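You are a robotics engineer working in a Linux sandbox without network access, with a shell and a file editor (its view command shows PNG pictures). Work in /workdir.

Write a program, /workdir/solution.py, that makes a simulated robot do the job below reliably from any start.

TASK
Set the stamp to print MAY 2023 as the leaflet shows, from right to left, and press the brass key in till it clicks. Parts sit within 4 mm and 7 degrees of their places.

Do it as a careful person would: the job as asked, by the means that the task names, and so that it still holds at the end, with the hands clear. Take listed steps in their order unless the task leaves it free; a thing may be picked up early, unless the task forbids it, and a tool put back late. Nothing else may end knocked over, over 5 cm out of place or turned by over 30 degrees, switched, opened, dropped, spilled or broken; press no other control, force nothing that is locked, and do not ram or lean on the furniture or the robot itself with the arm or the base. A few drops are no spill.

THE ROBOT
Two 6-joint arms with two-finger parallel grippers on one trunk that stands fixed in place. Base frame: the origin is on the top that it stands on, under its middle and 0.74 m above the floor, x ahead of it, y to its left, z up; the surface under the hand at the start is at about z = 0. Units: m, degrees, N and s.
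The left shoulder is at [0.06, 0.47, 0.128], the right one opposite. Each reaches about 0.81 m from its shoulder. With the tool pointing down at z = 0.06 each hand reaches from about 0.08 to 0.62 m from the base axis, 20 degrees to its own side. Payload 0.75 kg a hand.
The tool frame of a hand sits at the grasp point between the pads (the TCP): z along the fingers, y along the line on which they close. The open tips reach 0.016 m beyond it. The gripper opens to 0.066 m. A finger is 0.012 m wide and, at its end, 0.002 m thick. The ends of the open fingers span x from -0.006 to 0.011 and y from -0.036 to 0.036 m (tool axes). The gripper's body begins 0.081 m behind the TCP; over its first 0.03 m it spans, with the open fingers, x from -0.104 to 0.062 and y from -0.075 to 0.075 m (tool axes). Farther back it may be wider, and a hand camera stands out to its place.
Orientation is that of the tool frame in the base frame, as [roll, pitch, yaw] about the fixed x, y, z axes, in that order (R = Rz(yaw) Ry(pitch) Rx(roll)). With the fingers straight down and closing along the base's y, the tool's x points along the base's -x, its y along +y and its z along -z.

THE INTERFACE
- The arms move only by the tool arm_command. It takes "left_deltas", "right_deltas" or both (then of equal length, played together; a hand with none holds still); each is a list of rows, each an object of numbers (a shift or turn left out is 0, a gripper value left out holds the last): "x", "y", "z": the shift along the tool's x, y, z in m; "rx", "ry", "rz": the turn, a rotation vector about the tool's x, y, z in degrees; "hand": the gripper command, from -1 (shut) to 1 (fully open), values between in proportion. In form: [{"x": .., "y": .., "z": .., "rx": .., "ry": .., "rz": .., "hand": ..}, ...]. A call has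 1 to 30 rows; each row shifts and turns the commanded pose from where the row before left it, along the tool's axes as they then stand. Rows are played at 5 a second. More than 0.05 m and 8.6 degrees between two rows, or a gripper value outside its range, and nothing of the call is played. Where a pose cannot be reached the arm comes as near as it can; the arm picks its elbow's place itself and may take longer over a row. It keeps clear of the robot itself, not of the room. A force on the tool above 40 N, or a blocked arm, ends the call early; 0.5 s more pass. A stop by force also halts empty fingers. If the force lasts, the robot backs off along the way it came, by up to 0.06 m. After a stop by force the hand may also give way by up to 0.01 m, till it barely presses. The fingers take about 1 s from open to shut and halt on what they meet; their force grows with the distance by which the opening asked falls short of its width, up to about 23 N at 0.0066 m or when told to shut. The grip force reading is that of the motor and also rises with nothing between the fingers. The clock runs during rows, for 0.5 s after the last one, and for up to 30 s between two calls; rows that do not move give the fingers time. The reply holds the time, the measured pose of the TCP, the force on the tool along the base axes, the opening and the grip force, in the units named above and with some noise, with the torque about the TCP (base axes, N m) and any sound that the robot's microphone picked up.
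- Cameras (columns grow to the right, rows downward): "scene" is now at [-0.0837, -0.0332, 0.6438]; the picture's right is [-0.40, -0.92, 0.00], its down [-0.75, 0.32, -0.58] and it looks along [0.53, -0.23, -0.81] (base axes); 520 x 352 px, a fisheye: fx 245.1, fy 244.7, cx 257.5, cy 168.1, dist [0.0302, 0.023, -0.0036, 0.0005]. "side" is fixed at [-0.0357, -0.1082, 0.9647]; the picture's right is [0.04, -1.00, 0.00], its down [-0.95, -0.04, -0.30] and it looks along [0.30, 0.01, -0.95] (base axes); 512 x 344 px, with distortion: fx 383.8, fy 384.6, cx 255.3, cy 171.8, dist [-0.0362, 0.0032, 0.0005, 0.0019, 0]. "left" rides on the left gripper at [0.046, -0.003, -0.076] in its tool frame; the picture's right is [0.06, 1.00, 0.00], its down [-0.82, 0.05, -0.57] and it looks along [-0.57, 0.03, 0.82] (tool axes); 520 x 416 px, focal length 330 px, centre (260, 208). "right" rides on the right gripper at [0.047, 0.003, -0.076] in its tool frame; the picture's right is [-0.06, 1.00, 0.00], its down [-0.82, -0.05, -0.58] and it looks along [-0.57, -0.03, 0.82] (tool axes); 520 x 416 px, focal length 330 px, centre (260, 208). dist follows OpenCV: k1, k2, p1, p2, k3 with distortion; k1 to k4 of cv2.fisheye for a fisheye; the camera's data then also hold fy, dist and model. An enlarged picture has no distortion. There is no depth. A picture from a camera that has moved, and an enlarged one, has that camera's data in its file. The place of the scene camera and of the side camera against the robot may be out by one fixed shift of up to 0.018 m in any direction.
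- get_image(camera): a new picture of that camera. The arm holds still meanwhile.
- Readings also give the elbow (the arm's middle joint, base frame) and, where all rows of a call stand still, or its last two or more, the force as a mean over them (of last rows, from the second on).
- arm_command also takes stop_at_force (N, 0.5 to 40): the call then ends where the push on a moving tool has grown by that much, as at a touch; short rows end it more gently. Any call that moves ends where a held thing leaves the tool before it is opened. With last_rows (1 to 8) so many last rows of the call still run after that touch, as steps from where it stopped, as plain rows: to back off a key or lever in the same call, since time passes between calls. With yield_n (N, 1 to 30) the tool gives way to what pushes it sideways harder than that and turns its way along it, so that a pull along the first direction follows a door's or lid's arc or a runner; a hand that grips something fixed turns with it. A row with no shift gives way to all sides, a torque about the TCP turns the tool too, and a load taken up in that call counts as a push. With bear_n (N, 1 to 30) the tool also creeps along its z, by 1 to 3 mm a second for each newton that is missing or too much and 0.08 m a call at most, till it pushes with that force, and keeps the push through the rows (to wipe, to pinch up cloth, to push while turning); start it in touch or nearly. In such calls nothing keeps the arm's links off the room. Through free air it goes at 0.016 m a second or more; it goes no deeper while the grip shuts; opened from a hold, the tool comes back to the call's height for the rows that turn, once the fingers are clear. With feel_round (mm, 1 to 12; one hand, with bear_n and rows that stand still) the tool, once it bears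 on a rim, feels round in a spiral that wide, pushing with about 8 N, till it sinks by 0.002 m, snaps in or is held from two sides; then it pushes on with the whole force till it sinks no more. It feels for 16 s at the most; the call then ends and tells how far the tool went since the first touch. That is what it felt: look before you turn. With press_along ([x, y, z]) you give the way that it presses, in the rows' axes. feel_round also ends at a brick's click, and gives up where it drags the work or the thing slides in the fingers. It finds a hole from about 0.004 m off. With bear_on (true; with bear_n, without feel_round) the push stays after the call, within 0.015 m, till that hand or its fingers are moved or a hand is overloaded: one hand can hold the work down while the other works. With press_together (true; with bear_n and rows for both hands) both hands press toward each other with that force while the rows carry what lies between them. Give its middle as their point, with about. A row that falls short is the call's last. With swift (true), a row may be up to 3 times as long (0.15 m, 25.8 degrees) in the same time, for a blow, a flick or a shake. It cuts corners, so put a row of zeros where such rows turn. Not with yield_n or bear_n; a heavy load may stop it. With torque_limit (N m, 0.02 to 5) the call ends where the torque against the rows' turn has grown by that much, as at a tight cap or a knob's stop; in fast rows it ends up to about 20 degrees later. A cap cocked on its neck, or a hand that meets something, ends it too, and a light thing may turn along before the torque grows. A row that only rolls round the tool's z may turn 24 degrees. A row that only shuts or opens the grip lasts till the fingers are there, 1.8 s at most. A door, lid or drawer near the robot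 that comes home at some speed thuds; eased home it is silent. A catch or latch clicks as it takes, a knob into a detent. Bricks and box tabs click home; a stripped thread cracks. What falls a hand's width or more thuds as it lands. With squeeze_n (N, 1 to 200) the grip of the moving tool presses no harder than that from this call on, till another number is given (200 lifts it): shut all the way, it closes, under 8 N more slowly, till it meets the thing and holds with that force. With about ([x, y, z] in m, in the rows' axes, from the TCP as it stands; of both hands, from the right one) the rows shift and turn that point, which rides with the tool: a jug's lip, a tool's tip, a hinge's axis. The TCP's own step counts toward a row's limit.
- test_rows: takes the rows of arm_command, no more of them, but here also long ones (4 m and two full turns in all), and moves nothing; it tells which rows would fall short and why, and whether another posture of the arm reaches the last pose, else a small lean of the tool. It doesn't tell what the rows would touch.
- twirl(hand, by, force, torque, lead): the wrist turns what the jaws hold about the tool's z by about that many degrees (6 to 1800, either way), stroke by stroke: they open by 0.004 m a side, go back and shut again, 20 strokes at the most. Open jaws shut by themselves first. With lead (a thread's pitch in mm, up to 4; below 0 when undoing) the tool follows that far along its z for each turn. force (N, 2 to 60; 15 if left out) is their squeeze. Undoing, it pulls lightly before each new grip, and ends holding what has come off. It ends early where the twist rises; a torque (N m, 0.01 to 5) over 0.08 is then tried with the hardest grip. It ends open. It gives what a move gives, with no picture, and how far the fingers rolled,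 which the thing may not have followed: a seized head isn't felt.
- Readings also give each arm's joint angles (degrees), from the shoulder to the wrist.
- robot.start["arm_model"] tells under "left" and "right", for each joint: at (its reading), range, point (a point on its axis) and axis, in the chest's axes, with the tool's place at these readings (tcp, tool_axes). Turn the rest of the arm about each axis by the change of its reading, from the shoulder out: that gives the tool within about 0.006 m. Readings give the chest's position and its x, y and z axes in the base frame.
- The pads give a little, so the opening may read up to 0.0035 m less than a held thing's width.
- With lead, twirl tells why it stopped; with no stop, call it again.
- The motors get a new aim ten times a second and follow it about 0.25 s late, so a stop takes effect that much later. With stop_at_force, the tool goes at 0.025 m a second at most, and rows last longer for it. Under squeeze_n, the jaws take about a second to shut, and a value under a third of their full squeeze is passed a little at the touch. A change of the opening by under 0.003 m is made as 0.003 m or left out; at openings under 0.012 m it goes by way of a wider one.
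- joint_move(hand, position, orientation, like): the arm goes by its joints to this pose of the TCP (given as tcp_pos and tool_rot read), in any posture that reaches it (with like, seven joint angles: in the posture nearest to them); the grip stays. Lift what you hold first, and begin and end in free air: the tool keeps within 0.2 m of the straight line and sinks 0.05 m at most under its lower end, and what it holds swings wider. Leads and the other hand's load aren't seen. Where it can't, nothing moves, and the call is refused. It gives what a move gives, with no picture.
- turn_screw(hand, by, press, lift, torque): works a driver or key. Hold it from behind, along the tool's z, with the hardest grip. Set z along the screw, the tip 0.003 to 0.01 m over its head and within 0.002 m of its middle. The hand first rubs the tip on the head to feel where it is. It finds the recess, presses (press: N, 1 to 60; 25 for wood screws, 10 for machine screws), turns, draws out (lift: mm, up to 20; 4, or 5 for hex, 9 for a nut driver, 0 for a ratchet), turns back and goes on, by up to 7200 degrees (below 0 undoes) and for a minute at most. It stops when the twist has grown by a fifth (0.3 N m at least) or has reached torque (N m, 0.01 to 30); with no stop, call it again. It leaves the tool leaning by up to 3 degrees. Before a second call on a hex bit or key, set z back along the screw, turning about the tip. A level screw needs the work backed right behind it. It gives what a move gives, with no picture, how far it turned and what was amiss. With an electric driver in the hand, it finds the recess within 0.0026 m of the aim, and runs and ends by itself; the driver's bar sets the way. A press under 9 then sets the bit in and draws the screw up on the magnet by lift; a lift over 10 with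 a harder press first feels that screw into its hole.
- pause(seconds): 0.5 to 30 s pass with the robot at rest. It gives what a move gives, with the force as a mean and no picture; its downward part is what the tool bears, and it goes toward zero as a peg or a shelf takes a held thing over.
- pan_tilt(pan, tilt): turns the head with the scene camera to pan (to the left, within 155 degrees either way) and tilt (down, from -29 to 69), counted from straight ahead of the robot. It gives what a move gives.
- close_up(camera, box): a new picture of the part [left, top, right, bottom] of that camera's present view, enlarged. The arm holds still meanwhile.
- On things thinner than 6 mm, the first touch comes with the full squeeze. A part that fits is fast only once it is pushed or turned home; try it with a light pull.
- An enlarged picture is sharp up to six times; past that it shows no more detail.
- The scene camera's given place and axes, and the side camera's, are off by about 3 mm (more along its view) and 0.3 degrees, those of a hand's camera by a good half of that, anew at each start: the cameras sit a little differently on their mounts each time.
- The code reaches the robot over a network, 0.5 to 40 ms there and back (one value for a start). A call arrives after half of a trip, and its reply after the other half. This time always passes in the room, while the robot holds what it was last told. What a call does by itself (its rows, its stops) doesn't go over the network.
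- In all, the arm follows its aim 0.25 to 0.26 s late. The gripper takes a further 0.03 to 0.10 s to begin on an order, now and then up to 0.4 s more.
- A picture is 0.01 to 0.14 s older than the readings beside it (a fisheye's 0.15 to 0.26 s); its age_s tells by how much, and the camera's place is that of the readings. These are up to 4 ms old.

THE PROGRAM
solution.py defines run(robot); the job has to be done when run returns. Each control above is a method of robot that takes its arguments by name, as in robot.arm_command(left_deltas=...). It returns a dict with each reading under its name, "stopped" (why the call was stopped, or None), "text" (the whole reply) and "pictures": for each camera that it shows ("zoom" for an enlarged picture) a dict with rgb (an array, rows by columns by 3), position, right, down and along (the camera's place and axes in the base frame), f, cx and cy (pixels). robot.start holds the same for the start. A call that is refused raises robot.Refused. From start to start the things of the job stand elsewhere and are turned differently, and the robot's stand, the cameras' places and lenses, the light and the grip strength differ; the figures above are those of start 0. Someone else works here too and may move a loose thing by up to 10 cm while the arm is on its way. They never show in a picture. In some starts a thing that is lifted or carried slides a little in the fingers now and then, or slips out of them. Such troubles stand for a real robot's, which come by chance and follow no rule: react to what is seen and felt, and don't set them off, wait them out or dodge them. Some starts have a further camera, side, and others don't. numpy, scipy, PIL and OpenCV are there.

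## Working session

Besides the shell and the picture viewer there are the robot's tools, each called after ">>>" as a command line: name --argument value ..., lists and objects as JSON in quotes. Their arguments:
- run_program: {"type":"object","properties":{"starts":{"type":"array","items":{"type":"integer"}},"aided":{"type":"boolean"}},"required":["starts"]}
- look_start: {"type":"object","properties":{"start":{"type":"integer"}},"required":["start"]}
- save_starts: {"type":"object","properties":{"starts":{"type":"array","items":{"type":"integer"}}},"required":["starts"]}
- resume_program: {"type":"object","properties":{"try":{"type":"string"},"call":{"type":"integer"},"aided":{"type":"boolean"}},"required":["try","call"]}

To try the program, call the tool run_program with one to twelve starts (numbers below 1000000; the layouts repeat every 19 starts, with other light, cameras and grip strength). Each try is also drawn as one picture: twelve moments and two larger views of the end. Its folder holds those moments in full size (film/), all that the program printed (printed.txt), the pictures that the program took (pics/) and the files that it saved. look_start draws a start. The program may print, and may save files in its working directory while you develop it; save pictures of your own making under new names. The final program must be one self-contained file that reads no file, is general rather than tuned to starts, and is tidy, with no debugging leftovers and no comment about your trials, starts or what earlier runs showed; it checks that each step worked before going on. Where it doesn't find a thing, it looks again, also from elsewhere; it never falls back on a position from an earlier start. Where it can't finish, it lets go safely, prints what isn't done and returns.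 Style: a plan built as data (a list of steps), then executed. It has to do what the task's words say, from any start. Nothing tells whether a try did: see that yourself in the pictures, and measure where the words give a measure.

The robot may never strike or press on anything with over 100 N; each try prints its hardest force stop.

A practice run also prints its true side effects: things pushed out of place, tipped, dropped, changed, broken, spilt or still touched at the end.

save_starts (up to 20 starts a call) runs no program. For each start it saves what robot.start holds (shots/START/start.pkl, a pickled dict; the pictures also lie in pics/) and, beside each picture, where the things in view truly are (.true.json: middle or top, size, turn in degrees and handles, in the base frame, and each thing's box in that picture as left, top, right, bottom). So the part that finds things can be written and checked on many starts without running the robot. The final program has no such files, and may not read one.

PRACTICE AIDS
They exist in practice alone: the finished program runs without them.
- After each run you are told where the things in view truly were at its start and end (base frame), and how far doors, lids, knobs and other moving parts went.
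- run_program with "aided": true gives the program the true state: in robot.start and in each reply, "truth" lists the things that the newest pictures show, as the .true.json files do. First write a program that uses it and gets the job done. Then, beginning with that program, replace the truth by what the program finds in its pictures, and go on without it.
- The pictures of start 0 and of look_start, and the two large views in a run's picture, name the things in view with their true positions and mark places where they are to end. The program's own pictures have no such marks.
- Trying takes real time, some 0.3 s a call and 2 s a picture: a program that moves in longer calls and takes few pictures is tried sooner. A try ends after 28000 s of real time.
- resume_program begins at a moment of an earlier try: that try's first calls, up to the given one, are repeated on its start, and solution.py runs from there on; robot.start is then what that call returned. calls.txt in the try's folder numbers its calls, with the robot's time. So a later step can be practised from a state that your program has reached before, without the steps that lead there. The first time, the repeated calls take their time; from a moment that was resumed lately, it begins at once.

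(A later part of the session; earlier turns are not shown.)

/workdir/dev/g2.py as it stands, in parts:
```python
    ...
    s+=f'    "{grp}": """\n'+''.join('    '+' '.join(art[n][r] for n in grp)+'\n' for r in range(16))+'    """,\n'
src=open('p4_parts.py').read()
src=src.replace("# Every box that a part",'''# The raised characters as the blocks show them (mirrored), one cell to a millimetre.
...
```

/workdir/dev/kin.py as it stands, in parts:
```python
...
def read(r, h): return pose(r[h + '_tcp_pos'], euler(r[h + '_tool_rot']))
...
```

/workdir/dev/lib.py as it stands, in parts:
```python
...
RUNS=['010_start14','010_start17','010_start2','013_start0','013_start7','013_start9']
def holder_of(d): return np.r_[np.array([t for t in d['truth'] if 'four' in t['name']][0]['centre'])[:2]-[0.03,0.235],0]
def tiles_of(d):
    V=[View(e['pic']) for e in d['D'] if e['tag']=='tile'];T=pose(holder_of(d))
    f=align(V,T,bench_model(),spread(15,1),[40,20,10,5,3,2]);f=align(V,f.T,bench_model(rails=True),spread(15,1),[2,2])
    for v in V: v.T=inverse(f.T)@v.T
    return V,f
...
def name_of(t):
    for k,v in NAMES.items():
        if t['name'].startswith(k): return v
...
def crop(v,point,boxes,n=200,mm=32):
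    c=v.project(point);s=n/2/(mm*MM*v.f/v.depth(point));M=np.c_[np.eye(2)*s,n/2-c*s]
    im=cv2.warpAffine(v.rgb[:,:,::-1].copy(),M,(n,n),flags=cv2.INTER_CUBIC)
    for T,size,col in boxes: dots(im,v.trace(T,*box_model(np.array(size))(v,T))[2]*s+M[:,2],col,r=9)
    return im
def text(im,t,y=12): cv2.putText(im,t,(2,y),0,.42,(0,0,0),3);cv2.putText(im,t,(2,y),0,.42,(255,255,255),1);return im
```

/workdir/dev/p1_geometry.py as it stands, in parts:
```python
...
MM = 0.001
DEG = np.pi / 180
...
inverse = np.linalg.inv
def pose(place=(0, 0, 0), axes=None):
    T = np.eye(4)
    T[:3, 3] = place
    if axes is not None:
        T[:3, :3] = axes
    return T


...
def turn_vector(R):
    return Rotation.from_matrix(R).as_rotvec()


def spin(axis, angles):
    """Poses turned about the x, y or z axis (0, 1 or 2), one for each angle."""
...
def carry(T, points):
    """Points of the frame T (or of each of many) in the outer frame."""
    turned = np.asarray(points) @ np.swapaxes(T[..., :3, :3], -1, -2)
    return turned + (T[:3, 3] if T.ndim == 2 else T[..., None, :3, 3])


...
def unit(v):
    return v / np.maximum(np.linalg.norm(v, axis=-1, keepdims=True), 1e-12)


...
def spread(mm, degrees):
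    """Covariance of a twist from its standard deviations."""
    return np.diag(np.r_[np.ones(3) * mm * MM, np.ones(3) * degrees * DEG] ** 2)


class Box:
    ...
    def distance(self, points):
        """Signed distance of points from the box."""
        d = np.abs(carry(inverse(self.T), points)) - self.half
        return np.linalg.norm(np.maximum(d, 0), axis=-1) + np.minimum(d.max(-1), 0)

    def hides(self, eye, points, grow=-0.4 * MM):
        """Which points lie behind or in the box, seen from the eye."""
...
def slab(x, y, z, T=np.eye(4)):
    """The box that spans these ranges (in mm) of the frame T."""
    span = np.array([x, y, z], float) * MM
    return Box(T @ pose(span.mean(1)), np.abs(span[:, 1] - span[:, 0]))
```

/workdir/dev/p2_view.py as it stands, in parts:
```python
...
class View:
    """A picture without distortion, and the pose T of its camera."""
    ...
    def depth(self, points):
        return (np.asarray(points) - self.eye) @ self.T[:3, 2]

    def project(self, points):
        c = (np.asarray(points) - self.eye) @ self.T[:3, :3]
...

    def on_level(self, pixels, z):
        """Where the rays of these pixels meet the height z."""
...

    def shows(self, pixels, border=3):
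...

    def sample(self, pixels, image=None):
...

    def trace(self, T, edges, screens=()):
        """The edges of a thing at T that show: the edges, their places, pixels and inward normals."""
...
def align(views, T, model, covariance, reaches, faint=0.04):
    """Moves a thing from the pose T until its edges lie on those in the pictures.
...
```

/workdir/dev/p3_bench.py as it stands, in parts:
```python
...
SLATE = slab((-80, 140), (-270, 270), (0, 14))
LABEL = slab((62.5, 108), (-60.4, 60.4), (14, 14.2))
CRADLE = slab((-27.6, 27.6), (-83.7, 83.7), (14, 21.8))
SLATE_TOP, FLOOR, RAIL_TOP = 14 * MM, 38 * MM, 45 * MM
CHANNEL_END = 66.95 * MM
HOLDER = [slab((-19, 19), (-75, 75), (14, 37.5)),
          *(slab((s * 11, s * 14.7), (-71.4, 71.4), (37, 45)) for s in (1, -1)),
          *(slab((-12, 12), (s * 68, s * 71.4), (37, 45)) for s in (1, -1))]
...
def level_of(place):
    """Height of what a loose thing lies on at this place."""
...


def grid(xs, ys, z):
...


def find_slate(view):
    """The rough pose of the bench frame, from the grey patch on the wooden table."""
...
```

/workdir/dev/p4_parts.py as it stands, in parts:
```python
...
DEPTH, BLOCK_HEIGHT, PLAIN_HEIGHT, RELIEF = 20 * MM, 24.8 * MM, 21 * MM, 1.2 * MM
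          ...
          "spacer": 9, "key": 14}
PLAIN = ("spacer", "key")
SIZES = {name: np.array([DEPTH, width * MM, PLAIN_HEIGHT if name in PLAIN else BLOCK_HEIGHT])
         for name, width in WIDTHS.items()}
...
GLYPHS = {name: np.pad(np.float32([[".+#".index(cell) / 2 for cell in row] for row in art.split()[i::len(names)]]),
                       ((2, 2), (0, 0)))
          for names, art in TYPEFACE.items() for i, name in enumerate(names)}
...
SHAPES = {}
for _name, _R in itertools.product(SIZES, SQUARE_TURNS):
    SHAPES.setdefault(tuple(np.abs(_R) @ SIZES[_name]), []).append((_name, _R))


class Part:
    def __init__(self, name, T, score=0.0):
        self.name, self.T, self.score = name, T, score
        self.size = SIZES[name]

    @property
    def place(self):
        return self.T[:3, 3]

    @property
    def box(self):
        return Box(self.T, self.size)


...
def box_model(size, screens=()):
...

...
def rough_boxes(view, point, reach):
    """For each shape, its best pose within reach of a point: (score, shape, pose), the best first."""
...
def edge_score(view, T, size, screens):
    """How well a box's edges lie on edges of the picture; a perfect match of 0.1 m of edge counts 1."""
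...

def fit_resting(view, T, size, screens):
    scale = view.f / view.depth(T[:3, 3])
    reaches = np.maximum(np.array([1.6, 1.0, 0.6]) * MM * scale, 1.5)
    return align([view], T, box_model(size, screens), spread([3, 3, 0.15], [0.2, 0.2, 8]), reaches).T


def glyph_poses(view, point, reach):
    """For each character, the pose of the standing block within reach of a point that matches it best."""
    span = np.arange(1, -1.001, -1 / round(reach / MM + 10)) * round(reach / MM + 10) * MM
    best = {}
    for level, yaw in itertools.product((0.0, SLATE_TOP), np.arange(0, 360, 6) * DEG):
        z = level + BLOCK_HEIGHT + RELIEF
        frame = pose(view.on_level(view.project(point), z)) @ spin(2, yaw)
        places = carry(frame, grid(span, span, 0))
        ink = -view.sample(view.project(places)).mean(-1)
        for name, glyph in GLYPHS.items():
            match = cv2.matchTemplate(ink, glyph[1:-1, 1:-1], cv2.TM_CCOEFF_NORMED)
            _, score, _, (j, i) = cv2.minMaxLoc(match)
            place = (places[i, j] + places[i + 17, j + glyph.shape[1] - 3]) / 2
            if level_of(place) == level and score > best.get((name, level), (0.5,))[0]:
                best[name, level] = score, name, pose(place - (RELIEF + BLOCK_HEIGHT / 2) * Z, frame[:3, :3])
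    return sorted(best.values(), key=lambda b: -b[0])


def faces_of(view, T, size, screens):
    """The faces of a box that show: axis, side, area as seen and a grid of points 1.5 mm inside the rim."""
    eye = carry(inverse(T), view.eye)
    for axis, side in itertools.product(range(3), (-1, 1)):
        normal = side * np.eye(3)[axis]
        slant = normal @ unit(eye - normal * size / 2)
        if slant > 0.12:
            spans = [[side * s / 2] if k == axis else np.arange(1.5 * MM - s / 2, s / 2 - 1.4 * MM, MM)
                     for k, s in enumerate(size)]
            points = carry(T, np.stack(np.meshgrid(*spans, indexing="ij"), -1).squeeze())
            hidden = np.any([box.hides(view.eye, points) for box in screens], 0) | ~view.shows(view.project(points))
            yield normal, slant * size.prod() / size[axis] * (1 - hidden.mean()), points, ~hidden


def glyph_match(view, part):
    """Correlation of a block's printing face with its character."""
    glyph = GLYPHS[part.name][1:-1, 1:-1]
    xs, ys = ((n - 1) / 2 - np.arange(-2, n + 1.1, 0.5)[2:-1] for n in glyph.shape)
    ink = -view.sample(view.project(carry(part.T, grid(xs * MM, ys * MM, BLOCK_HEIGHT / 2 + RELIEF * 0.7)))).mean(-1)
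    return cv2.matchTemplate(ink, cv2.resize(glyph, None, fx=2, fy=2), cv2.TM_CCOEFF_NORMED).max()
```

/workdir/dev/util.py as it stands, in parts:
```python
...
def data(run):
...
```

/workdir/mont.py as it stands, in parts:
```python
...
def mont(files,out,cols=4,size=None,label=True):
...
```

```bash
cd /workdir/dev && python3 - <<'E'
s=open('p4_parts.py').read()
s=s[:s.index('def faces_of(')]
s+='''def faces_of(view, T, size, screens):
    """The faces of a box that show: normal, area as seen (1 for 20 mm square), roughness and colour."""
    eye = carry(inverse(T), view.eye)
    for axis, side in itertools.product(range(3), (-1, 1)):
        normal = side * np.eye(3)[axis]
        slant = normal @ unit(eye - normal * size / 2)
        if slant < 0.12:
            continue
        spans = [[side * s / 2] if k == axis else np.arange(1.5 * MM - s / 2, s / 2 - 1.4 * MM, MM)
                 for k, s in enumerate(size)]
        points = carry(T, np.stack(np.meshgrid(*spans, indexing="ij"), -1).squeeze())
        pixels = view.project(points)
        seen = view.shows(pixels) & ~np.any([box.hides(view.eye, points) for box in screens], 0)
        if seen.mean() > 0.2:
            colour = view.sample(pixels)
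            detail = np.linalg.norm(colour - cv2.GaussianBlur(colour, (0, 0), 2.5), axis=-1)[seen]
            area = slant * seen.mean() * size.prod() / size[axis] / DEPTH ** 2
            yield Face(normal, area, np.mean(detail / (detail + 0.1)), np.median(colour[seen], 0))


def glyph_match(view, name, T):
    """Correlation of a block's printing face with its character."""
    glyph = cv2.resize(GLYPHS[name][1:-1, 1:-1], None, fx=2, fy=2)
    xs, ys = ((n + 1 - 2 * np.arange(n + 2)) * 0.25 * MM for n in glyph.shape)
    ink = -view.sample(view.project(carry(T, grid(xs, ys, BLOCK_HEIGHT / 2 + 0.7 * RELIEF)))).mean(-1)
    return cv2.matchTemplate(ink, glyph, cv2.TM_CCOEFF_NORMED).max()


def colour_doubt(name, faces):
    """How badly the colours of the plain faces suit brass, steel or wood."""
    doubts = []
    for face in faces:
        red, green, blue = face.colour
        yellow, warm = 2 * green - red - blue, red - blue
        if name == "key":
            doubts.append((0.22 - yellow) / 0.08)
        elif name == "spacer":
            doubts.append((warm - 0.22) / 0.15)
        else:
            doubts.append(max((yellow - 0.18) / 0.08, (0.3 - warm) / 0.15))
    return np.average(np.clip(doubts + [0], 0, 1), weights=[face.area for face in faces] + [0.01])


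def readings(view, T, shape, screens):
    """The parts that a box of this shape at T may be, each with a score."""
    size = np.array(shape)
    edges, faces = edge_score(view, T, size, screens), list(faces_of(view, T, size, screens))
    for name, R in SHAPES[shape]:
        part = Part(name, T @ pose(axes=R), edges)
        plain = [face for face in faces if name in PLAIN or face.normal @ R[:, 2] < 0.5]
        for face in faces:
            if any(face is other for other in plain):
                part.score -= 1.5 * face.area * max(face.roughness - 0.2, 0)
            else:
                inked = min(face.roughness - 0.5, 0)
                part.score += face.area * (2 * (glyph_match(view, name, part.T) - 0.6) + inked)
        part.score -= 0.6 * colour_doubt(name, plain)
        if name not in PLAIN and R[2, 2] < 0.5:
            part.score -= 0.15 * (R[2, 2] < -0.5) + 0.05 * (name not in ROW)
        yield part


def identify(view, point, reach, screens):
    """What may lie within reach of a point, the likeliest first."""
    boxes = [(tuple(SIZES[name]), T, 0.4) for _, name, T in glyph_poses(view, point, reach)[:4]]
    rough = rough_boxes(view, point, reach)
    for names, count in (("key",), 4), (("spacer",), 4), (GLYPHS, 10):
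        boxes += [(shape, T, 3) for _, shape, T in rough if SHAPES[shape][0][0] in names][:count]
    parts = []
    for shape, T, play in boxes:
        parts += readings(view, fit_resting(view, T, np.array(shape), screens, play), shape, screens)
    return sorted(parts, key=lambda part: -part.score)


def corner_spots(view, screens):
    """Points at the height of loose parts where sharp edges run two ways, with their strength."""
    pixels = np.stack(np.meshgrid(*(np.arange(n) for n in view.size)), -1)
    ground = view.on_level(pixels, SLATE_TOP)
    image = view.log.copy()
    on_label = LABEL.distance(ground) < 2 * MM
    image[on_label] = cv2.morphologyEx(image, cv2.MORPH_CLOSE, np.ones((9, 9)))[on_label]
    image -= cv2.GaussianBlur(image, (0, 0), 3)
    slope = np.stack([cv2.Sobel(image, -1, *order, scale=1 / 8) for order in ((1, 0), (0, 1))], -1)
    tensor = np.einsum("ijca,ijcb->ijab", slope, slope)
    power = np.trace(tensor, axis1=2, axis2=3)
    tensor *= (power / (power + 0.012 ** 2) ** 2)[..., None, None]
    covered = np.zeros(power.shape, np.uint8)
    for box in screens:
        corners = box.corners()
        cv2.fillConvexPoly(covered, cv2.convexHull(np.int32(view.project(corners[view.depth(corners) > 0]))), 1)
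    tensor[cv2.dilate(covered, np.ones((7, 7))) > 0] = 0
    width = 9 * MM * view.f / view.depth(ground[ground.shape[0] // 2, ground.shape[1] // 2])
    a, b, _, c = np.moveaxis(cv2.GaussianBlur(tensor.reshape(*power.shape, 4), (0, 0), width), -1, 0)
    strength = (a + c) / 2 - np.hypot((a - c) / 2, b)
    peaks = (strength == cv2.dilate(strength, np.ones((int(2 * width),) * 2))) & (strength > 0.012)
    places = view.on_level(pixels[peaks], level_of(ground[peaks])[:, None] + 12 * MM)
    return list(zip(strength[peaks], places))
'''
s=s.replace('''def fit_resting(view, T, size, screens):
    scale = view.f / view.depth(T[:3, 3])
    reaches = np.maximum(np.array([1.6, 1.0, 0.6]) * MM * scale, 1.5)
    return align([view], T, box_model(size, screens), spread([3, 3, 0.15], [0.2, 0.2, 8]), reaches).T''','''def fit_resting(view, T, size, screens, play):
    """The pose of a box that lies flat, from a pose T that is good to about play mm."""
    reaches = np.maximum(np.array([min(play + 0.5, 1.6), 0.9, 0.6]) * MM * view.f / view.depth(T[:3, 3]), 1.5)
    doubt = spread([play, play, 0.15], [0.2, 0.2, 2 + 2 * play])
    return align([view], T, box_model(size, screens), doubt, reaches).T''')
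s=s.replace('class Part:','Face = namedtuple("Face", "normal area roughness colour")\n\n\nclass Part:')
s=s.replace('''.append((_name, _R))

Face''','''.append((_name, _R))

Face''').replace('PLAIN = ("spacer", "key")','PLAIN = ("spacer", "key")\nROW = ("M", "A", "Y", "spacer", "2", "0", "2", "3", "key")')
s=s.replace("ink = -view.sample(view.project(places)).mean(-1)\n","ink = -view.sample(view.project(places)).mean(-1)\n")
open('p4_parts.py','w').write(s)
E
cat >> p3_bench.py <<'E'


def slate_tint(view):
    """The colour of the slate in a picture, less its brightness, or None where too little of it shows."""
    points = grid(np.arange(-70, 135, 8) * MM, np.arange(-260, 265, 8) * MM, SLATE_TOP)
    pixels = view.project(points)
    clear = view.shows(pixels) & (CRADLE.distance(points) > 0.03) & (LABEL.distance(points) > 0.005)
    if clear.sum() < 150:
        return None
    colours = view.sample(pixels)[clear]
    return np.median(colours - colours.mean(1, keepdims=True), 0)


def find_leaflet(view):
    """The leaning leaflet as a box, from the line along which its white foot meets the table; or None."""
    xs, ys = np.arange(0.135, 0.4, 2 * MM), np.arange(-0.45, 0.45, 4 * MM)
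    colour = view.sample(view.project(grid(xs, ys, 0.0)))
    slate = np.median(view.sample(view.project(grid(xs - 0.2, ys[50:-50], SLATE_TOP))).mean(-1))
    white = (colour[..., 0] - colour[..., 2] < 0.28) & (colour.mean(-1) > slate + 0.15)
    white = cv2.morphologyEx(np.uint8(white), cv2.MORPH_OPEN, np.ones((2, 5)))
    x, y = xs[white.argmax(0)][white.any(0)], ys[white.any(0)]
    lines = [(np.abs(x - k * y - at) < 3 * MM, k, at) for k in np.arange(-0.4, 0.4, 0.01) for at in xs]
    on, slope, at = max(lines, key=lambda line: line[0].sum() * (0.6 - line[2]))
    if on.sum() < 40:
        return None
    ends = np.percentile(y[on], [3, 97])
    foot = pose([at + slope * ends.mean(), ends.mean(), 0]) @ spin(2, -np.arctan(slope))
    half = (np.ptp(ends) / 2 + 0.025) / MM
    return slab((-2, 300), (-half, half), (-20, 330), foot @ spin(1, LEAFLET_LEAN))


def robot_boxes(base):
    """The camera mast and the feet of the arms, for a base frame at this pose."""
    boxes = []
    for yaw in (0, np.pi / 4):
        boxes.append(slab((-52, 52), (-52, 52), (0, 25), base @ spin(2, yaw)))
    boxes += [slab((-45, 45), (-42, 42), (0, 90), base), slab((-120, 30), (-30, 30), (0, 480), base)]
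    for y, yaw in itertools.product((0.47, -0.47), np.arange(4) * np.pi / 4):
        foot = base @ pose([0.06, y, 0]) @ spin(2, yaw)
        boxes += [slab((-104, 104), (-43, 43), (0, 25), foot), slab((-68, 68), (-28, 28), (0, 170), foot)]
    return boxes
E
sed -i 's/^CHANNEL_END = 66.95 \* MM/CHANNEL_END = 66.95 * MM\nLEAFLET_LEAN = 27 * DEG/' p3_bench.py
python3 - <<'E'
s=open('p3_bench.py').read()
s=s.replace('''    boxes = []
    for yaw in (0, np.pi / 4):
        boxes.append(slab((-52, 52), (-52, 52), (0, 25), base @ spin(2, yaw)))
    boxes += [slab((-45, 45), (-42, 42), (0, 90), base), slab((-120, 30), (-30, 30), (0, 480), base)]
    for y, yaw in itertools.product((0.47, -0.47), np.arange(4) * np.pi / 4):
        foot = base @ pose([0.06, y, 0]) @ spin(2, yaw)
        boxes += [slab((-104, 104), (-43, 43), (0, 25), foot), slab((-68, 68), (-28, 28), (0, 170), foot)]
    return boxes''','''    boxes = [slab((-42, 42), (-40, 40), (0, 60), base), slab((-40, 28), (-28, 28), (0, 480), base)]
    for (x, y), radius, height in [((0, 0), 56, 20), *((foot, *step) for foot in ((0.06, 0.47), (0.06, -0.47))
                                                       for step in ((104, 25), (68, 170)))]:
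        boxes += [slab((-radius, radius), (-0.42 * radius, 0.42 * radius), (0, height),
                       base @ pose([x, y, 0]) @ spin(2, yaw)) for yaw in np.arange(4) * np.pi / 4]
    return boxes''')
open('p3_bench.py','w').write(s)
E
cat > v7.py <<'E'
from lib import *
ims=[]
def truth_T(t,H): return np.array(t['centre'])-H
for run in RUNS:
    t0=time.time()
    d=data(run);V,f=tiles_of(d);H=holder_of(d)
    tint=np.median([a for a in map(slate_tint,V) if a is not None],0)
    for v in V: v.log-=tint
    sc=d['D'][0]['pic'];K=np.array([[sc['f'],0,sc['cx']],[0,sc['fy'],sc['cy']],[0,0,1]]);K2=np.array([[260,0,260],[0,260,240],[0,0,1.]])
    ov=View(dict(sc,rgb=cv2.fisheye.undistortImage(sc['rgb'],K,np.array(sc['dist']),Knew=K2,new_size=(520,420)),f=260,cx=260,cy=240))
    S=find_slate(ov);ov.T=V[0].T;ov.log-=tint;leaf=find_leaflet(ov)
    print(run,(S[:3,3]-f.T[:3,3])*1000,turn_vector(S[:3,:3])[2]/DEG,leaf.T[:3,3],leaf.half)
    scr=[CRADLE,*HOLDER,leaf,*robot_boxes(pose(-H))]
    spots=[(s,p,v) for v in V for s,p in corner_spots(v,scr) if v is min(V,key=lambda u:np.abs(u.project(p)-260).max())]
    spots.sort(key=lambda s:-s[0]);TT=[t for t in d['truth'] if name_of(t)];t1=time.time();hit=set()
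    for s,p,v in spots:
        P=identify(v,p,.012,[SLATE,*HOLDER,CRADLE]);b=P[0]
        t=min(TT,key=lambda t:np.linalg.norm(truth_T(t,H)-b.place));e=np.linalg.norm(truth_T(t,H)-b.place)
        up=b.T[2,2]>.5
        ok=e<.003 and name_of(t)==b.name and (b.name in PLAIN or up==(t['tilt']==0))
        if e<.012: hit.add(id(t))
        if not ok or b.score<.4:
            print('  ',f'{s:.3f}',name_of(t) if e<.02 else None,t['tilt'],b.name,up,f'{b.score:.2f} {e*1e3:.1f}',p)
            ims.append(text(crop(v,p,[(b.T,b.size,(0,255,0) if ok else (0,0,255))]),f'{name_of(t) if e<.02 else None} {b.name} {b.score:.2f}'))
    print('  missed',[name_of(t) for t in TT if id(t) not in hit],len(spots),t1-t0,time.time()-t1)
mont(ims[:32],'/workdir/pics/a.png',8)
E
python3 v7.py
```

```text
010_start14 [-2.09  0.26 -0.47] 0.0 [ 0.41 -0.01  0.07] [0.15 0.22 0.18]
   0.208 2 90 Y False 0.61 2.7 [ 0.07 -0.28  0.01]
   0.182 0 90 2 False 0.55 0.3 [ 0.16 -0.08  0.01]
   0.171 2 90 J False 0.20 2.1 [ 0.07 -0.3   0.01]
   0.166 None 0 spacer False -0.01 49.2 [ 0.06 -0.05  0.03]
   0.143 None 90 spacer False 0.17 88.6 [-0.08 -0.26  0.03]
   0.132 None 0 spacer False -0.19 38.9 [ 0.09 -0.05  0.03]
   0.130 None 0 spacer False 0.04 49.3 [-0.08  0.26  0.03]
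   0.093 None 0 spacer False -0.05 96.6 [0.13 0.26 0.03]
   0.084 None 90 spacer False -0.07 56.3 [ 0.13 -0.26  0.03]
   0.072 2 90 A False 0.05 4.1 [-0.1   0.2   0.01]
   0.042 None 0 J False 0.01 117.9 [-0.03 -0.08  0.03]
   0.021 None 0 2 False 0.34 105.0 [ 0.02 -0.08  0.03]
   0.015 None 90 M False 0.06 221.4 [-0.22 -0.31  0.01]
   0.012 None 90 A False -0.06 274.8 [ 0.34 -0.32  0.01]
   0.012 None 90 3 False -0.15 128.1 [-0.13 -0.27  0.01]
   0.012 None 90 3 False -0.36 182.0 [-0.18 -0.27  0.01]
  missed ['Y', 'spacer', '3'] 23 2.0950214862823486 13.20285964012146
010_start17 [ 1.45 -1.07 -2.08] 0.0 [0.42 0.   0.07] [0.15 0.22 0.18]
   0.193 0 90 2 False 0.52 0.4 [ 0.17 -0.16  0.01]
   0.133 None 0 spacer False 0.05 48.7 [-0.08  0.26  0.03]
   0.121 Y 90 2 False -0.01 7.7 [ 0.16 -0.07  0.01]
   0.098 None 0 spacer False -0.08 83.0 [ 0.13 -0.26  0.03]
   0.089 None 0 spacer False -0.07 96.5 [0.13 0.26 0.03]
   0.049 None 0 3 False -0.10 56.9 [-0.03 -0.08  0.03]
   0.044 None 90 3 False -0.17 98.7 [ 0.23 -0.23  0.01]
   0.036 None 90 Y False -0.06 68.1 [ 0.05 -0.28  0.01]
   0.030 None 0 J True -0.13 69.5 [ 0.02 -0.09  0.03]
   0.019 None 0 spacer True -0.27 66.1 [-0.08  0.21  0.01]
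   0.019 None 0 3 False 0.06 186.3 [-0.08  0.4   0.01]
   0.018 None 0 spacer True -0.28 66.4 [-0.09  0.19  0.01]
   0.017 None 0 J True -0.24 168.5 [-0.12  0.37  0.01]
   0.017 None 90 3 True -0.07 109.0 [-0.19 -0.05  0.01]
   0.015 None 90 2 False -0.03 245.2 [ 0.33 -0.31  0.01]
   0.015 None 90 2 False -0.32 165.5 [ 0.29 -0.27  0.01]
   0.015 None 0 M False 0.09 198.3 [-0.15  0.38  0.01]
   0.014 None 90 2 True -0.03 184.6 [ 0.34 -0.27  0.01]
   0.013 None 90 2 False 0.06 161.4 [-0.21 -0.34  0.01]
   0.013 None 0 J True -0.16 50.3 [-0.08 -0.13  0.01]
   0.013 None 90 J True -0.28 140.2 [-0.21 -0.32  0.01]
   0.013 None 0 A False -0.21 189.7 [0.21 0.23 0.01]
   0.012 None 90 2 False -0.18 116.6 [-0.18 -0.32  0.01]
   0.012 None 0 Y False -0.37 168.8 [-0.21 -0.17  0.01]
  missed ['M', 'A', 'spacer'] 33 2.3782036304473877 13.174710988998413
010_start2 [  3.37  -2.75 -11.82] 2.0 [0.41 0.03 0.07] [0.15 0.22 0.18]
   0.213 spacer 90 spacer False 0.38 0.6 [-0.03  0.28  0.01]
   0.181 None 0 spacer False 0.01 92.7 [-0.08 -0.26  0.03]
   0.149 None 90 spacer False 0.03 36.6 [-0.08  0.26  0.03]
   0.110 None 0 spacer False -0.03 83.0 [ 0.12 -0.26  0.03]
   0.109 None 0 spacer False -0.00 94.9 [0.12 0.26 0.03]
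   0.067 None 0 Y False -0.04 111.1 [ 0.05 -0.29  0.01]
   0.042 None 0 A False -0.03 322.0 [ 0.37 -0.3   0.01]
   0.037 None 0 Y False -0.02 121.6 [-0.04 -0.28  0.01]
   0.036 None 0 Y False -0.04 112.5 [-0.01 -0.28  0.01]
   0.033 None 0 3 False -0.24 289.0 [ 0.35 -0.24  0.01]
   0.030 None 0 3 True -0.26 308.0 [ 0.37 -0.33  0.01]
   0.029 None 0 spacer True -0.28 92.3 [0.1  0.2  0.03]
   0.028 None 0 3 False 0.05 434.1 [ 0.37 -0.48  0.01]
   0.026 None 0 3 False -0.21 211.5 [-0.18 -0.34  0.01]
   0.025 None 0 Y True -0.02 215.1 [-0.21 -0.32  0.01]
   0.024 None 0 Y False -0.32 386.5 [ 0.33 -0.47  0.01]
   0.024 None 0 spacer False -0.30 55.6 [ 0.1  -0.13  0.03]
   0.024 None 0 A False -0.26 232.7 [-0.15 -0.37  0.01]
   0.022 None 0 Y False 0.05 394.1 [ 0.37 -0.44  0.01]
   0.022 None 0 A False -0.03 307.0 [ 0.1  -0.47  0.01]
   0.022 None 90 J True -0.05 75.9 [-0.09  0.19  0.01]
   0.022 None 0 3 False -0.24 264.8 [ 0.23 -0.4   0.01]
   0.021 None 0 3 False -0.40 165.2 [-0.16 -0.31  0.01]
   0.021 None 0 2 False -0.22 350.7 [ 0.34 -0.39  0.01]
   0.021 None 0 2 False -0.06 98.8 [0.13 0.13 0.03]
   0.021 None 90 3 True -0.07 149.1 [-0.21  0.37  0.01]
   0.021 None 0 M False -0.28 295.9 [ 0.28 -0.38  0.01]
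   0.021 None 0 3 False -0.32 236.8 [ 0.07 -0.43  0.01]
   0.020 None 90 key False -0.04 149.9 [-0.21  0.17  0.01]
   0.020 None 0 2 False -0.37 170.4 [-0.05 -0.33  0.01]
   0.020 None 0 2 False -0.27 296.0 [ 0.22 -0.45  0.01]
   0.020 None 0 2 False -0.43 221.8 [ 0.16 -0.36  0.01]
   0.019 None 0 3 False -0.19 342.8 [ 0.24 -0.46  0.01]
   0.019 None 0 3 False -0.39 178.0 [-0.08 -0.33  0.01]
   0.019 None 0 3 False -0.40 174.1 [ 0.08 -0.34  0.01]
   0.019 None 0 3 False -0.37 207.4 [-0.04 -0.37  0.01]
   0.019 None 0 3 False -0.42 212.2 [ 0.   -0.4   0.01]
   0.019 None 0 3 False -0.35 227.7 [ 0.11 -0.38  0.01]
   0.019 None 0 3 False -0.43 135.8 [-0.11 -0.3   0.01]
   0.019 None 0 3 False -0.25 236.0 [ 0.24 -0.36  0.01]
   0.019 None 0 3 False -0.33 203.8 [ 0.01 -0.38  0.01]
   0.019 None 0 A False -0.31 255.1 [-0.05 -0.41  0.01]
   0.019 None 0 2 True -0.12 300.5 [ 0.17 -0.45  0.01]
   0.019 None 0 Y False -0.29 229.1 [ 0.2  -0.36  0.01]
   0.019 None 0 N True -0.04 170.6 [-0.22 -0.25  0.01]
   0.018 None 0 2 False -0.34 176.2 [ 0.06 -0.36  0.01]
   0.018 None 0 3 True -0.02 280.1 [-0.02 -0.44  0.01]
   0.018 None 0 2 False -0.27 272.3 [ 0.02 -0.44  0.01]
   0.018 None 0 2 False -0.03 165.5 [-0.22 -0.23  0.01]
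   0.018 None 0 3 False -0.34 152.1 [-0.18 -0.28  0.01]
   0.018 None 0 2 True -0.17 286.9 [ 0.05 -0.45  0.01]
   0.018 None 0 3 False -0.29 212.5 [ 0.23 -0.32  0.01]
   0.017 None 0 3 False -0.32 181.7 [ 0.2  -0.3   0.01]
   0.017 None 0 Y False -0.38 238.4 [-0.09 -0.39  0.01]
   0.017 None 90 key False -0.03 112.2 [-0.21  0.25  0.01]
   0.017 None 0 3 False -0.42 172.9 [-0.12 -0.34  0.01]
   0.016 None 90 3 False -0.33 80.1 [-0.17  0.19  0.01]
   0.016 None 0 3 False -0.41 116.6 [-0.14 -0.26  0.01]
   0.016 None 90 3 False -0.10 109.1 [-0.2   0.22  0.01]
   0.016 None 0 3 False -0.33 130.5 [-0.18 -0.23  0.01]
   0.016 None 0 3 False -0.19 205.7 [0.21 0.27 0.01]
   0.015 None 0 A False -0.00 402.0 [0.36 0.44 0.01]
   0.015 None 0 2 True -0.19 353.9 [0.33 0.38 0.01]
   0.014 None 0 2 False -0.35 119.4 [-0.19 -0.19  0.01]
   0.014 None 0 3 False -0.22 71.9 [-0.18 -0.15  0.01]
   0.014 None 0 3 True -0.08 98.2 [-0.22 -0.13  0.01]
   0.013 None 0 Y False -0.03 395.2 [0.33 0.48 0.01]
   0.013 None 0 A False -0.03 366.9 [0.36 0.33 0.01]
   0.013 None 0 Y False -0.06 98.0 [-0.2  -0.13  0.01]
   0.012 None 0 2 False -0.22 294.9 [0.3  0.29 0.01]
   0.012 None 0 2 False -0.35 280.1 [0.27 0.3  0.01]
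   0.012 None 0 3 False -0.36 289.9 [0.27 0.34 0.01]
  missed [] 85 1.6787724494934082 32.79366397857666
013_start0 [ 0.57 -1.18 -1.72] 2.0 [0.42 0.01 0.07] [0.15 0.22 0.18]
   0.200 None 0 spacer False 0.13 78.5 [-0.08 -0.26  0.03]
   0.195 None 0 spacer False -0.03 61.5 [ 0.06 -0.05  0.03]
   0.193 None 0 spacer False 0.44 50.0 [0.09 0.05 0.03]
   0.179 None 0 spacer False 0.05 50.3 [-0.08  0.26  0.03]
   0.162 None 0 spacer False -0.27 55.7 [ 0.09 -0.05  0.03]
   0.153 Y 0 spacer False 0.20 15.9 [-0.05 -0.02  0.03]
   0.145 None 0 spacer False 0.00 81.5 [ 0.12 -0.26  0.03]
   0.142 None 0 spacer False 0.03 65.5 [0.12 0.26 0.03]
   0.120 None 0 3 False -0.05 89.5 [ 0.05 -0.28  0.01]
   0.112 None 90 3 False -0.24 202.2 [ 0.32 -0.26  0.01]
   0.111 None 90 2 False -0.23 262.4 [ 0.35 -0.31  0.01]
   0.110 None 90 2 False -0.01 316.7 [ 0.4  -0.29  0.01]
   0.110 None 90 2 False -0.22 248.1 [ 0.36 -0.28  0.01]
   0.107 None 90 Y False -0.02 325.4 [ 0.4  -0.32  0.01]
   0.101 None 90 2 False 0.00 345.0 [ 0.4  -0.35  0.01]
   0.093 None 0 spacer False -0.10 97.7 [-0.   -0.1   0.03]
   0.090 None 0 spacer False -0.16 75.2 [ 0.04 -0.24  0.03]
   0.088 None 90 3 False -0.24 337.2 [ 0.34 -0.41  0.01]
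   0.088 None 0 2 False -0.02 474.1 [ 0.38 -0.54  0.01]
   0.085 None 0 3 False -0.30 357.5 [ 0.32 -0.47  0.01]
   0.084 None 0 3 False -0.26 348.2 [ 0.31 -0.44  0.01]
   0.082 None 0 spacer False -0.15 56.9 [-0.02 -0.25  0.03]
   0.081 None 0 spacer False -0.28 56.6 [-0.03 -0.15  0.03]
   0.079 None 90 2 False -0.03 441.6 [ 0.4  -0.48  0.01]
   0.079 None 0 J True -0.05 88.7 [-0.09 -0.08  0.01]
   0.079 None 90 Y False -0.03 398.6 [ 0.4  -0.43  0.01]
   0.078 None 0 J True -0.12 123.0 [-0.09 -0.18  0.01]
   0.077 None 0 spacer False -0.21 98.1 [ 0.05 -0.1   0.03]
   0.077 None 0 key False -0.02 146.0 [-0.06 -0.44  0.01]
   0.076 None 0 J True -0.15 116.5 [-0.09 -0.21  0.01]
   0.076 None 0 3 False -0.31 198.5 [ 0.15 -0.4   0.01]
   0.076 None 0 spacer False -0.27 72.8 [-0.02 -0.22  0.03]
   0.075 None 90 3 False -0.19 190.6 [ 0.25 -0.29  0.01]
   0.075 None 0 N True -0.15 186.9 [ 0.1  -0.44  0.01]
   0.075 None 0 spacer False -0.12 109.0 [-0.06 -0.2   0.03]
   0.074 None 0 3 False -0.24 306.8 [ 0.25 -0.45  0.01]
   0.074 None 0 spacer False -0.28 74.6 [ 0.04 -0.11  0.03]
   0.074 None 0 2 False -0.27 263.7 [ 0.2  -0.41  0.01]
   0.074 None 0 2 False -0.24 94.7 [-0.01 -0.41  0.01]
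   0.074 None 0 3 False -0.01 424.1 [ 0.33 -0.53  0.01]
   0.073 None 0 2 False -0.33 65.5 [-0.06 -0.37  0.01]
   0.073 None 0 J True -0.00 75.1 [-0.09 -0.05  0.01]
   0.073 None 0 2 False -0.23 113.8 [-0.13 -0.33  0.01]
   0.073 None 0 3 False -0.21 126.6 [-0.08 -0.41  0.01]
   0.073 None 0 A False -0.18 131.7 [-0.15 -0.31  0.01]
   0.072 None 90 3 False -0.24 235.9 [ 0.26 -0.33  0.01]
   0.072 None 0 3 False -0.29 201.5 [ 0.16 -0.36  0.01]
   0.072 None 0 3 True -0.02 314.6 [ 0.22 -0.49  0.01]
   0.072 None 0 3 False -0.18 192.3 [ 0.06 -0.47  0.01]
   0.071 None 0 3 False -0.25 202.6 [ 0.22 -0.33  0.01]
   0.071 None 0 Y False -0.26 135.8 [ 0.03 -0.44  0.01]
   0.071 None 0 spacer False -0.31 113.7 [-0.05 -0.12  0.03]
   0.070 None 0 3 True -0.08 277.4 [ 0.18 -0.47  0.01]
   0.069 None 0 A False -0.25 197.0 [-0.19 -0.25  0.01]
   0.069 None 0 3 False -0.29 68.9 [ 0.04 -0.35  0.01]
   0.069 None 0 A False -0.02 213.1 [-0.22 -0.25  0.01]
   0.069 None 0 3 False -0.00 195.5 [-0.2  -0.27  0.01]
   0.068 None 0 3 False -0.29 137.3 [ 0.04 -0.4   0.01]
   0.067 None 0 3 False -0.34 157.2 [ 0.16 -0.33  0.01]
   0.067 None 0 spacer True -0.09 110.1 [-0.08 -0.15  0.03]
   0.067 None 0 2 False -0.31 147.8 [ 0.12 -0.35  0.01]
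   0.066 None 0 2 True -0.00 130.6 [-0.2   0.26  0.01]
   0.066 None 0 3 False -0.36 131.7 [-0.14 -0.26  0.01]
   0.065 None 0 3 False -0.01 221.0 [ 0.13 -0.46  0.01]
   0.064 None 0 3 False -0.24 117.8 [-0.11 -0.37  0.01]
   0.064 None 0 3 False -0.31 127.5 [-0.13 -0.24  0.01]
   0.064 None 0 Y True -0.17 222.7 [ 0.12 -0.51  0.01]
   0.063 None 0 2 False -0.32 105.3 [ 0.08 -0.36  0.01]
   0.063 None 0 3 False -0.32 117.2 [ 0.08 -0.38  0.01]
   0.062 None 0 3 False -0.02 149.4 [-0.03 -0.45  0.01]
   0.061 None 0 3 False -0.28 181.3 [ 0.11 -0.42  0.01]
   0.061 None 0 3 False -0.36 195.3 [-0.19 -0.21  0.01]
   0.059 None 0 M True -0.03 167.2 [-0.2  -0.05  0.01]
   0.058 None 0 3 False -0.27 111.0 [0.1  0.31 0.01]
   0.058 None 0 3 False -0.35 171.0 [-0.15 -0.15  0.01]
   0.058 None 0 Y False -0.18 131.4 [-0.11 -0.16  0.01]
   0.057 None 0 3 False -0.33 125.8 [0.24 0.26 0.01]
   0.057 None 0 3 False -0.32 114.7 [0.1  0.34 0.01]
   0.057 None 0 3 False -0.33 191.0 [-0.17 -0.13  0.01]
   0.057 None 0 3 False -0.03 161.6 [-0.19 -0.02  0.01]
   0.057 None 0 Y False -0.28 209.2 [-0.18 -0.19  0.01]
   0.055 None 0 2 False -0.32 188.5 [0.29 0.27 0.01]
   0.055 None 0 3 False -0.27 173.2 [-0.16 -0.12  0.01]
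   0.055 None 0 3 False -0.31 87.3 [-0.15  0.25  0.01]
   0.055 None 0 A False -0.05 182.7 [-0.2  -0.08  0.01]
   0.055 None 0 3 False -0.27 147.2 [-0.16 -0.08  0.01]
   0.055 None 0 3 True -0.02 133.7 [-0.19  0.29  0.01]
   0.054 None 0 spacer False -0.04 64.9 [ 0.04 -0.02  0.03]
   0.054 None 0 3 False -0.27 126.5 [-0.17 -0.04  0.01]
   0.054 None 0 3 False -0.31 128.8 [-0.14 -0.09  0.01]
   0.053 None 0 2 False -0.37 81.6 [0.07 0.32 0.01]
   0.053 None 0 3 False -0.34 115.6 [0.2  0.28 0.01]
   0.052 None 0 2 False -0.25 323.9 [0.34 0.4  0.01]
   0.051 None 0 3 False -0.33 117.3 [0.18 0.3  0.01]
   0.050 None 0 3 False -0.36 113.0 [0.14 0.31 0.01]
   0.050 None 0 3 False -0.30 231.1 [0.33 0.32 0.01]
   0.049 None 0 3 False -0.32 167.1 [0.06 0.4  0.01]
   0.048 None 0 3 False -0.29 133.0 [-0.15  0.31  0.01]
   0.047 None 0 2 False -0.18 316.0 [0.29 0.45 0.01]
   0.046 None 0 2 False -0.19 341.1 [0.32 0.45 0.01]
   0.046 None 0 3 False -0.12 175.5 [-0.18  0.32  0.01]
   0.045 None 0 3 False -0.28 103.7 [-0.12  0.29  0.01]
   0.044 None 0 Y False -0.33 170.3 [0.2  0.34 0.01]
   0.043 None 0 A False -0.20 201.9 [-0.18  0.35  0.01]
   0.043 None 0 3 False -0.30 173.4 [-0.14  0.36  0.01]
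   0.043 None 0 3 False -0.38 240.1 [0.27 0.37 0.01]
   0.041 None 0 2 False -0.02 208.6 [0.05 0.43 0.01]
   0.040 None 0 2 False -0.32 117.1 [-0.03  0.34  0.01]
   0.039 None 0 3 False -0.41 119.1 [-0.08  0.35  0.01]
   0.038 None 0 3 False -0.30 164.4 [-0.07  0.38  0.01]
   0.038 None 0 3 False -0.33 168.3 [0.11 0.4  0.01]
   0.038 None 0 2 False -0.31 221.0 [0.22 0.39 0.01]
   0.037 None 0 key True -0.03 188.7 [-0.09  0.4   0.01]
   0.037 None 0 3 False -0.36 254.7 [0.22 0.41 0.01]
   0.035 None 0 2 False -0.27 237.8 [0.17 0.41 0.01]
  missed ['M', 'Y', '2'] 125 2.429002285003662 49.34694528579712
013_start7 [ 2.61  0.87 -7.82] 0.0 [0.41 0.03 0.07] [0.15 0.22 0.18]
   0.170 0 90 2 False 0.72 0.2 [ 0.15 -0.09  0.01]
   0.157 None 0 spacer False 0.11 128.7 [-0.08 -0.26  0.03]
   0.142 None 0 spacer False 0.03 50.9 [-0.08  0.26  0.03]
   0.107 None 0 spacer False -0.04 80.5 [0.12 0.26 0.03]
   0.105 None 0 spacer False -0.05 82.3 [ 0.12 -0.26  0.03]
   0.061 None 0 2 False -0.03 111.5 [ 0.05 -0.29  0.01]
   0.035 None 90 3 False -0.29 266.1 [ 0.34 -0.28  0.01]
   0.031 None 90 3 False -0.01 269.1 [ 0.36 -0.24  0.01]
   0.030 None 90 3 False -0.32 209.3 [ 0.28 -0.23  0.01]
   0.028 None 90 M False -0.27 174.7 [ 0.25 -0.22  0.01]
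   0.025 None 0 2 False -0.07 110.3 [-0.01 -0.28  0.01]
   0.024 None 0 Y True 0.02 241.7 [-0.21  0.38  0.01]
   0.023 None 0 J True -0.12 91.8 [-0.09  0.14  0.01]
   0.021 None 0 Y False -0.19 380.9 [ 0.35 -0.44  0.01]
   0.020 None 0 2 False -0.06 429.8 [ 0.35 -0.49  0.01]
   0.019 None 90 J True -0.20 73.0 [-0.09 -0.19  0.01]
   0.018 None 0 3 False -0.26 286.4 [ 0.26 -0.42  0.01]
   0.018 None 90 spacer False 0.04 266.9 [-0.14 -0.39  0.01]
   0.018 None 0 J True -0.16 87.8 [-0.09  0.18  0.01]
   0.018 None 90 3 False -0.24 220.7 [-0.18 -0.34  0.01]
   0.017 None 0 spacer False -0.02 92.2 [0.11 0.06 0.03]
   0.017 None 0 3 True -0.03 316.1 [ 0.2  -0.45  0.01]
   0.017 None 0 A False -0.32 213.1 [ 0.24 -0.34  0.01]
   0.017 None 90 A True -0.04 225.5 [-0.22 -0.32  0.01]
   0.016 None 0 3 False -0.29 264.7 [ 0.26 -0.38  0.01]
   0.016 None 0 3 False -0.29 286.5 [ 0.21 -0.42  0.01]
   0.016 None 0 2 False -0.36 246.2 [ 0.28 -0.36  0.01]
   0.016 None 0 3 False -0.25 162.1 [ 0.23 -0.27  0.01]
   0.016 None 0 2 False -0.36 207.2 [ 0.12 -0.38  0.01]
   0.015 None 0 Y False -0.02 343.4 [ 0.24 -0.47  0.01]
   0.015 None 0 3 False -0.04 268.8 [-0.09 -0.4   0.01]
   0.015 None 0 2 False -0.35 198.7 [ 0.07 -0.37  0.01]
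   0.015 None 0 2 False -0.37 232.7 [ 0.04 -0.41  0.01]
   0.014 None 0 3 False -0.02 299.7 [ 0.08 -0.46  0.01]
   0.014 None 0 spacer False -0.16 100.8 [0.12 0.02 0.03]
   0.014 None 0 3 False -0.41 147.6 [ 0.13 -0.32  0.01]
   0.014 None 0 spacer False -0.17 75.8 [ 0.12 -0.02  0.03]
   0.014 None 0 Y False -0.37 149.2 [ 0.06 -0.34  0.01]
   0.014 None 0 J True -0.34 377.7 [0.35 0.51 0.01]
   0.013 None 0 A False -0.02 341.0 [0.35 0.39 0.01]
   0.013 None 0 A False -0.02 369.4 [0.35 0.46 0.01]
   0.013 None 0 2 False -0.33 159.3 [ 0.17 -0.33  0.01]
   0.013 None 0 2 True -0.15 254.1 [ 0.11 -0.42  0.01]
   0.013 None 0 3 False -0.40 190.7 [-0.09 -0.32  0.01]
   0.013 None 0 2 True -0.03 314.9 [0.35 0.37 0.01]
   0.013 None 0 2 False -0.38 219.4 [-0.01 -0.38  0.01]
   0.013 None 0 key False -0.03 299.1 [0.35 0.32 0.01]
   0.012 None 0 2 True -0.22 245.5 [-0.03 -0.41  0.01]
   0.012 None 90 3 False -0.34 181.5 [-0.17 -0.31  0.01]
  missed ['2'] 60 1.9140052795410156 21.044321060180664
013_start9 [ 0.37  0.48 -6.93] 0.0 [ 0.4  -0.04  0.07] [0.15 0.22 0.18]
   0.257 A 0 A True 1.09 18.9 [0.15 0.18 0.01]
   0.187 None 0 spacer False 0.22 103.9 [-0.08 -0.26  0.03]
   0.131 None 0 spacer False -0.01 82.7 [ 0.12 -0.26  0.03]
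   0.127 None 0 spacer False 0.01 74.5 [0.12 0.26 0.03]
   0.096 None 0 Y False -0.03 81.0 [ 0.05 -0.28  0.01]
   0.080 None 0 2 False -0.15 281.5 [ 0.32 -0.32  0.01]
   0.080 None 0 2 False -0.28 220.8 [ 0.28 -0.3   0.01]
   0.071 None 0 Y False -0.05 83.5 [-0.03 -0.28  0.01]
   0.068 None 0 3 True -0.03 345.7 [ 0.34 -0.39  0.01]
   0.066 None 0 J True -0.23 114.5 [-0.09 -0.2   0.01]
   0.065 None 90 Y True 0.02 147.6 [-0.18  0.38  0.01]
   0.065 None 0 3 False -0.24 226.0 [-0.05 -0.42  0.01]
   0.065 None 0 3 False -0.28 240.2 [ 0.04 -0.44  0.01]
   0.063 None 0 3 False -0.21 378.4 [ 0.32 -0.47  0.01]
   0.063 None 0 3 False -0.22 279.9 [ 0.26 -0.41  0.01]
   0.063 None 0 2 True -0.12 356.4 [ 0.28 -0.48  0.01]
   0.062 None 0 M False 0.00 261.9 [-0.22 -0.31  0.01]
   0.062 None 0 spacer False -0.10 94.8 [-0.06 -0.17  0.03]
   0.061 None 0 key True -0.02 247.7 [-0.02 -0.45  0.01]
   0.060 None 0 3 False -0.30 197.6 [-0.06 -0.38  0.01]
   0.060 None 0 Y False -0.27 166.1 [-0.04 -0.37  0.01]
   0.060 None 0 M False -0.20 240.0 [-0.2  -0.31  0.01]
   0.060 None 0 3 False -0.36 169.7 [-0.07 -0.37  0.01]
   0.060 None 0 spacer False -0.30 95.0 [-0.06 -0.2   0.03]
   0.060 None 0 2 False -0.30 179.2 [-0.03 -0.39  0.01]
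   0.060 None 0 2 False -0.33 108.6 [ 0.04 -0.32  0.01]
   0.058 None 0 3 False -0.32 148.2 [-0.04 -0.34  0.01]
   0.058 None 90 2 False -0.23 128.0 [-0.2   0.2   0.01]
   0.057 None 0 spacer True -0.33 48.1 [-0.04 -0.21  0.03]
   0.057 None 90 2 False -0.32 75.4 [-0.15  0.2   0.01]
   0.056 None 0 spacer False -0.13 65.2 [ 0.04 -0.08  0.03]
   0.055 None 0 A False -0.15 214.9 [-0.15 -0.32  0.01]
   0.055 None 0 J True -0.14 76.8 [-0.09 -0.16  0.01]
   0.055 None 90 3 False -0.27 113.3 [-0.16  0.16  0.01]
   0.055 None 90 2 False -0.29 111.7 [-0.17  0.17  0.01]
   0.055 None 0 2 False -0.31 237.1 [ 0.15 -0.4   0.01]
   0.054 None 0 3 False -0.37 173.8 [ 0.12 -0.38  0.01]
   0.054 None 0 3 False -0.27 190.4 [-0.14 -0.29  0.01]
   0.054 None 90 Y False -0.13 144.3 [-0.21  0.16  0.01]
   0.053 None 90 3 False -0.30 147.6 [-0.19  0.16  0.01]
   0.053 None 0 Y False -0.31 148.0 [-0.12 -0.26  0.01]
   0.053 None 0 3 False -0.36 148.8 [ 0.03 -0.36  0.01]
   0.053 None 0 Y False -0.34 277.9 [ 0.17 -0.43  0.01]
   0.053 None 0 3 False -0.27 234.6 [ 0.12 -0.42  0.01]
   0.052 None 0 Y False -0.01 227.1 [0.32 0.26 0.01]
   0.052 None 0 3 False -0.28 154.1 [-0.14 -0.25  0.01]
   0.051 None 0 3 False -0.36 158.7 [ 0.13 -0.33  0.01]
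   0.051 None 0 3 False -0.21 52.6 [0.04 0.29 0.01]
   0.051 None 0 A True -0.04 145.0 [-0.22 -0.16  0.01]
   0.050 None 0 A False -0.04 108.0 [-0.2  -0.09  0.01]
   0.050 None 0 2 False -0.27 194.5 [ 0.2  -0.32  0.01]
   0.049 None 0 3 False -0.29 118.4 [-0.01 -0.32  0.01]
   0.049 None 0 Y False -0.33 128.6 [-0.   -0.35  0.01]
   0.048 None 0 3 False -0.20 188.6 [-0.2  -0.24  0.01]
   0.048 None 90 A True -0.08 151.7 [-0.22  0.37  0.01]
   0.047 None 0 Y True -0.02 163.8 [-0.22 -0.19  0.01]
   0.047 None 0 3 False -0.28 170.8 [ 0.08 -0.4   0.01]
   0.046 None 90 3 True -0.09 148.8 [-0.21  0.34  0.01]
   0.046 None 90 2 False -0.32 77.0 [-0.18  0.23  0.01]
   0.045 None 0 2 False -0.01 339.4 [ 0.21 -0.47  0.01]
   0.044 None 0 3 True -0.15 339.0 [0.32 0.48 0.01]
   0.044 None 90 3 True -0.07 126.5 [-0.21  0.26  0.01]
   0.043 None 0 Y True -0.03 134.1 [-0.22 -0.13  0.01]
   0.043 None 0 3 False -0.36 70.3 [-0.14 -0.13  0.01]
   0.043 None 0 3 False -0.29 77.3 [-0.15 -0.15  0.01]
   0.043 None 0 3 True -0.07 118.4 [-0.2  -0.13  0.01]
   0.043 None 0 3 True -0.04 106.7 [-0.2  -0.06  0.01]
   0.043 None 0 3 False -0.25 103.5 [0.22 0.23 0.01]
   0.043 None 90 3 False -0.21 130.5 [-0.2   0.32  0.01]
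   0.043 None 0 Y False -0.03 272.3 [0.32 0.33 0.01]
   0.042 None 0 3 False -0.35 124.6 [-0.13 -0.2   0.01]
   0.040 None 0 2 False -0.35 64.7 [-0.16 -0.1   0.01]
   0.039 None 0 3 False -0.37 155.6 [0.18 0.31 0.01]
   0.039 None 0 2 False -0.37 134.9 [0.23 0.26 0.01]
   0.039 None 0 3 False -0.32 122.7 [0.21 0.29 0.01]
   0.038 None 0 spacer True -0.05 334.9 [0.27 0.46 0.01]
   0.037 None 0 3 False -0.34 74.1 [-0.17 -0.07  0.01]
   0.036 None 0 3 False -0.41 124.5 [0.08 0.34 0.01]
   0.036 None 0 Y False -0.31 218.9 [0.22 0.4  0.01]
   0.036 None 0 3 True -0.04 296.0 [0.32 0.39 0.01]
   0.036 None 90 Y False -0.34 78.1 [-0.14  0.33  0.01]
   0.036 None 90 2 False -0.42 127.6 [-0.05  0.36  0.01]
   0.035 None 90 3 False -0.29 71.2 [-0.05  0.31  0.01]
   0.034 None 0 3 True -0.03 331.6 [0.32 0.44 0.01]
   0.034 None 0 2 False -0.02 215.0 [0.1  0.42 0.01]
   0.034 None 0 2 False -0.25 220.3 [0.14 0.41 0.01]
   0.034 None 0 A False -0.36 176.0 [0.18 0.35 0.01]
   0.033 None 0 2 False -0.04 244.6 [0.14 0.43 0.01]
   0.033 None 0 2 True -0.03 210.3 [0.07 0.43 0.01]
   0.033 None 0 Y False -0.36 223.1 [0.17 0.4  0.01]
   0.032 None 0 3 False -0.40 194.8 [0.11 0.39 0.01]
   0.032 None 90 3 False -0.32 163.3 [-0.05  0.4   0.01]
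   0.032 None 0 2 True -0.03 301.0 [0.22 0.45 0.01]
   0.032 None 0 3 False -0.39 219.3 [0.26 0.38 0.01]
   0.031 None 90 3 False -0.42 101.2 [-0.08  0.37  0.01]
   0.029 None 0 3 False -0.40 155.2 [0.05 0.37 0.01]
   0.029 None 90 key False -0.03 157.2 [-0.1   0.4   0.01]
   0.026 None 0 Y True -0.13 203.6 [0.01 0.43 0.01]
  missed ['A', 'spacer', '2', '3'] 108 2.531867027282715 60.0588276386261
```

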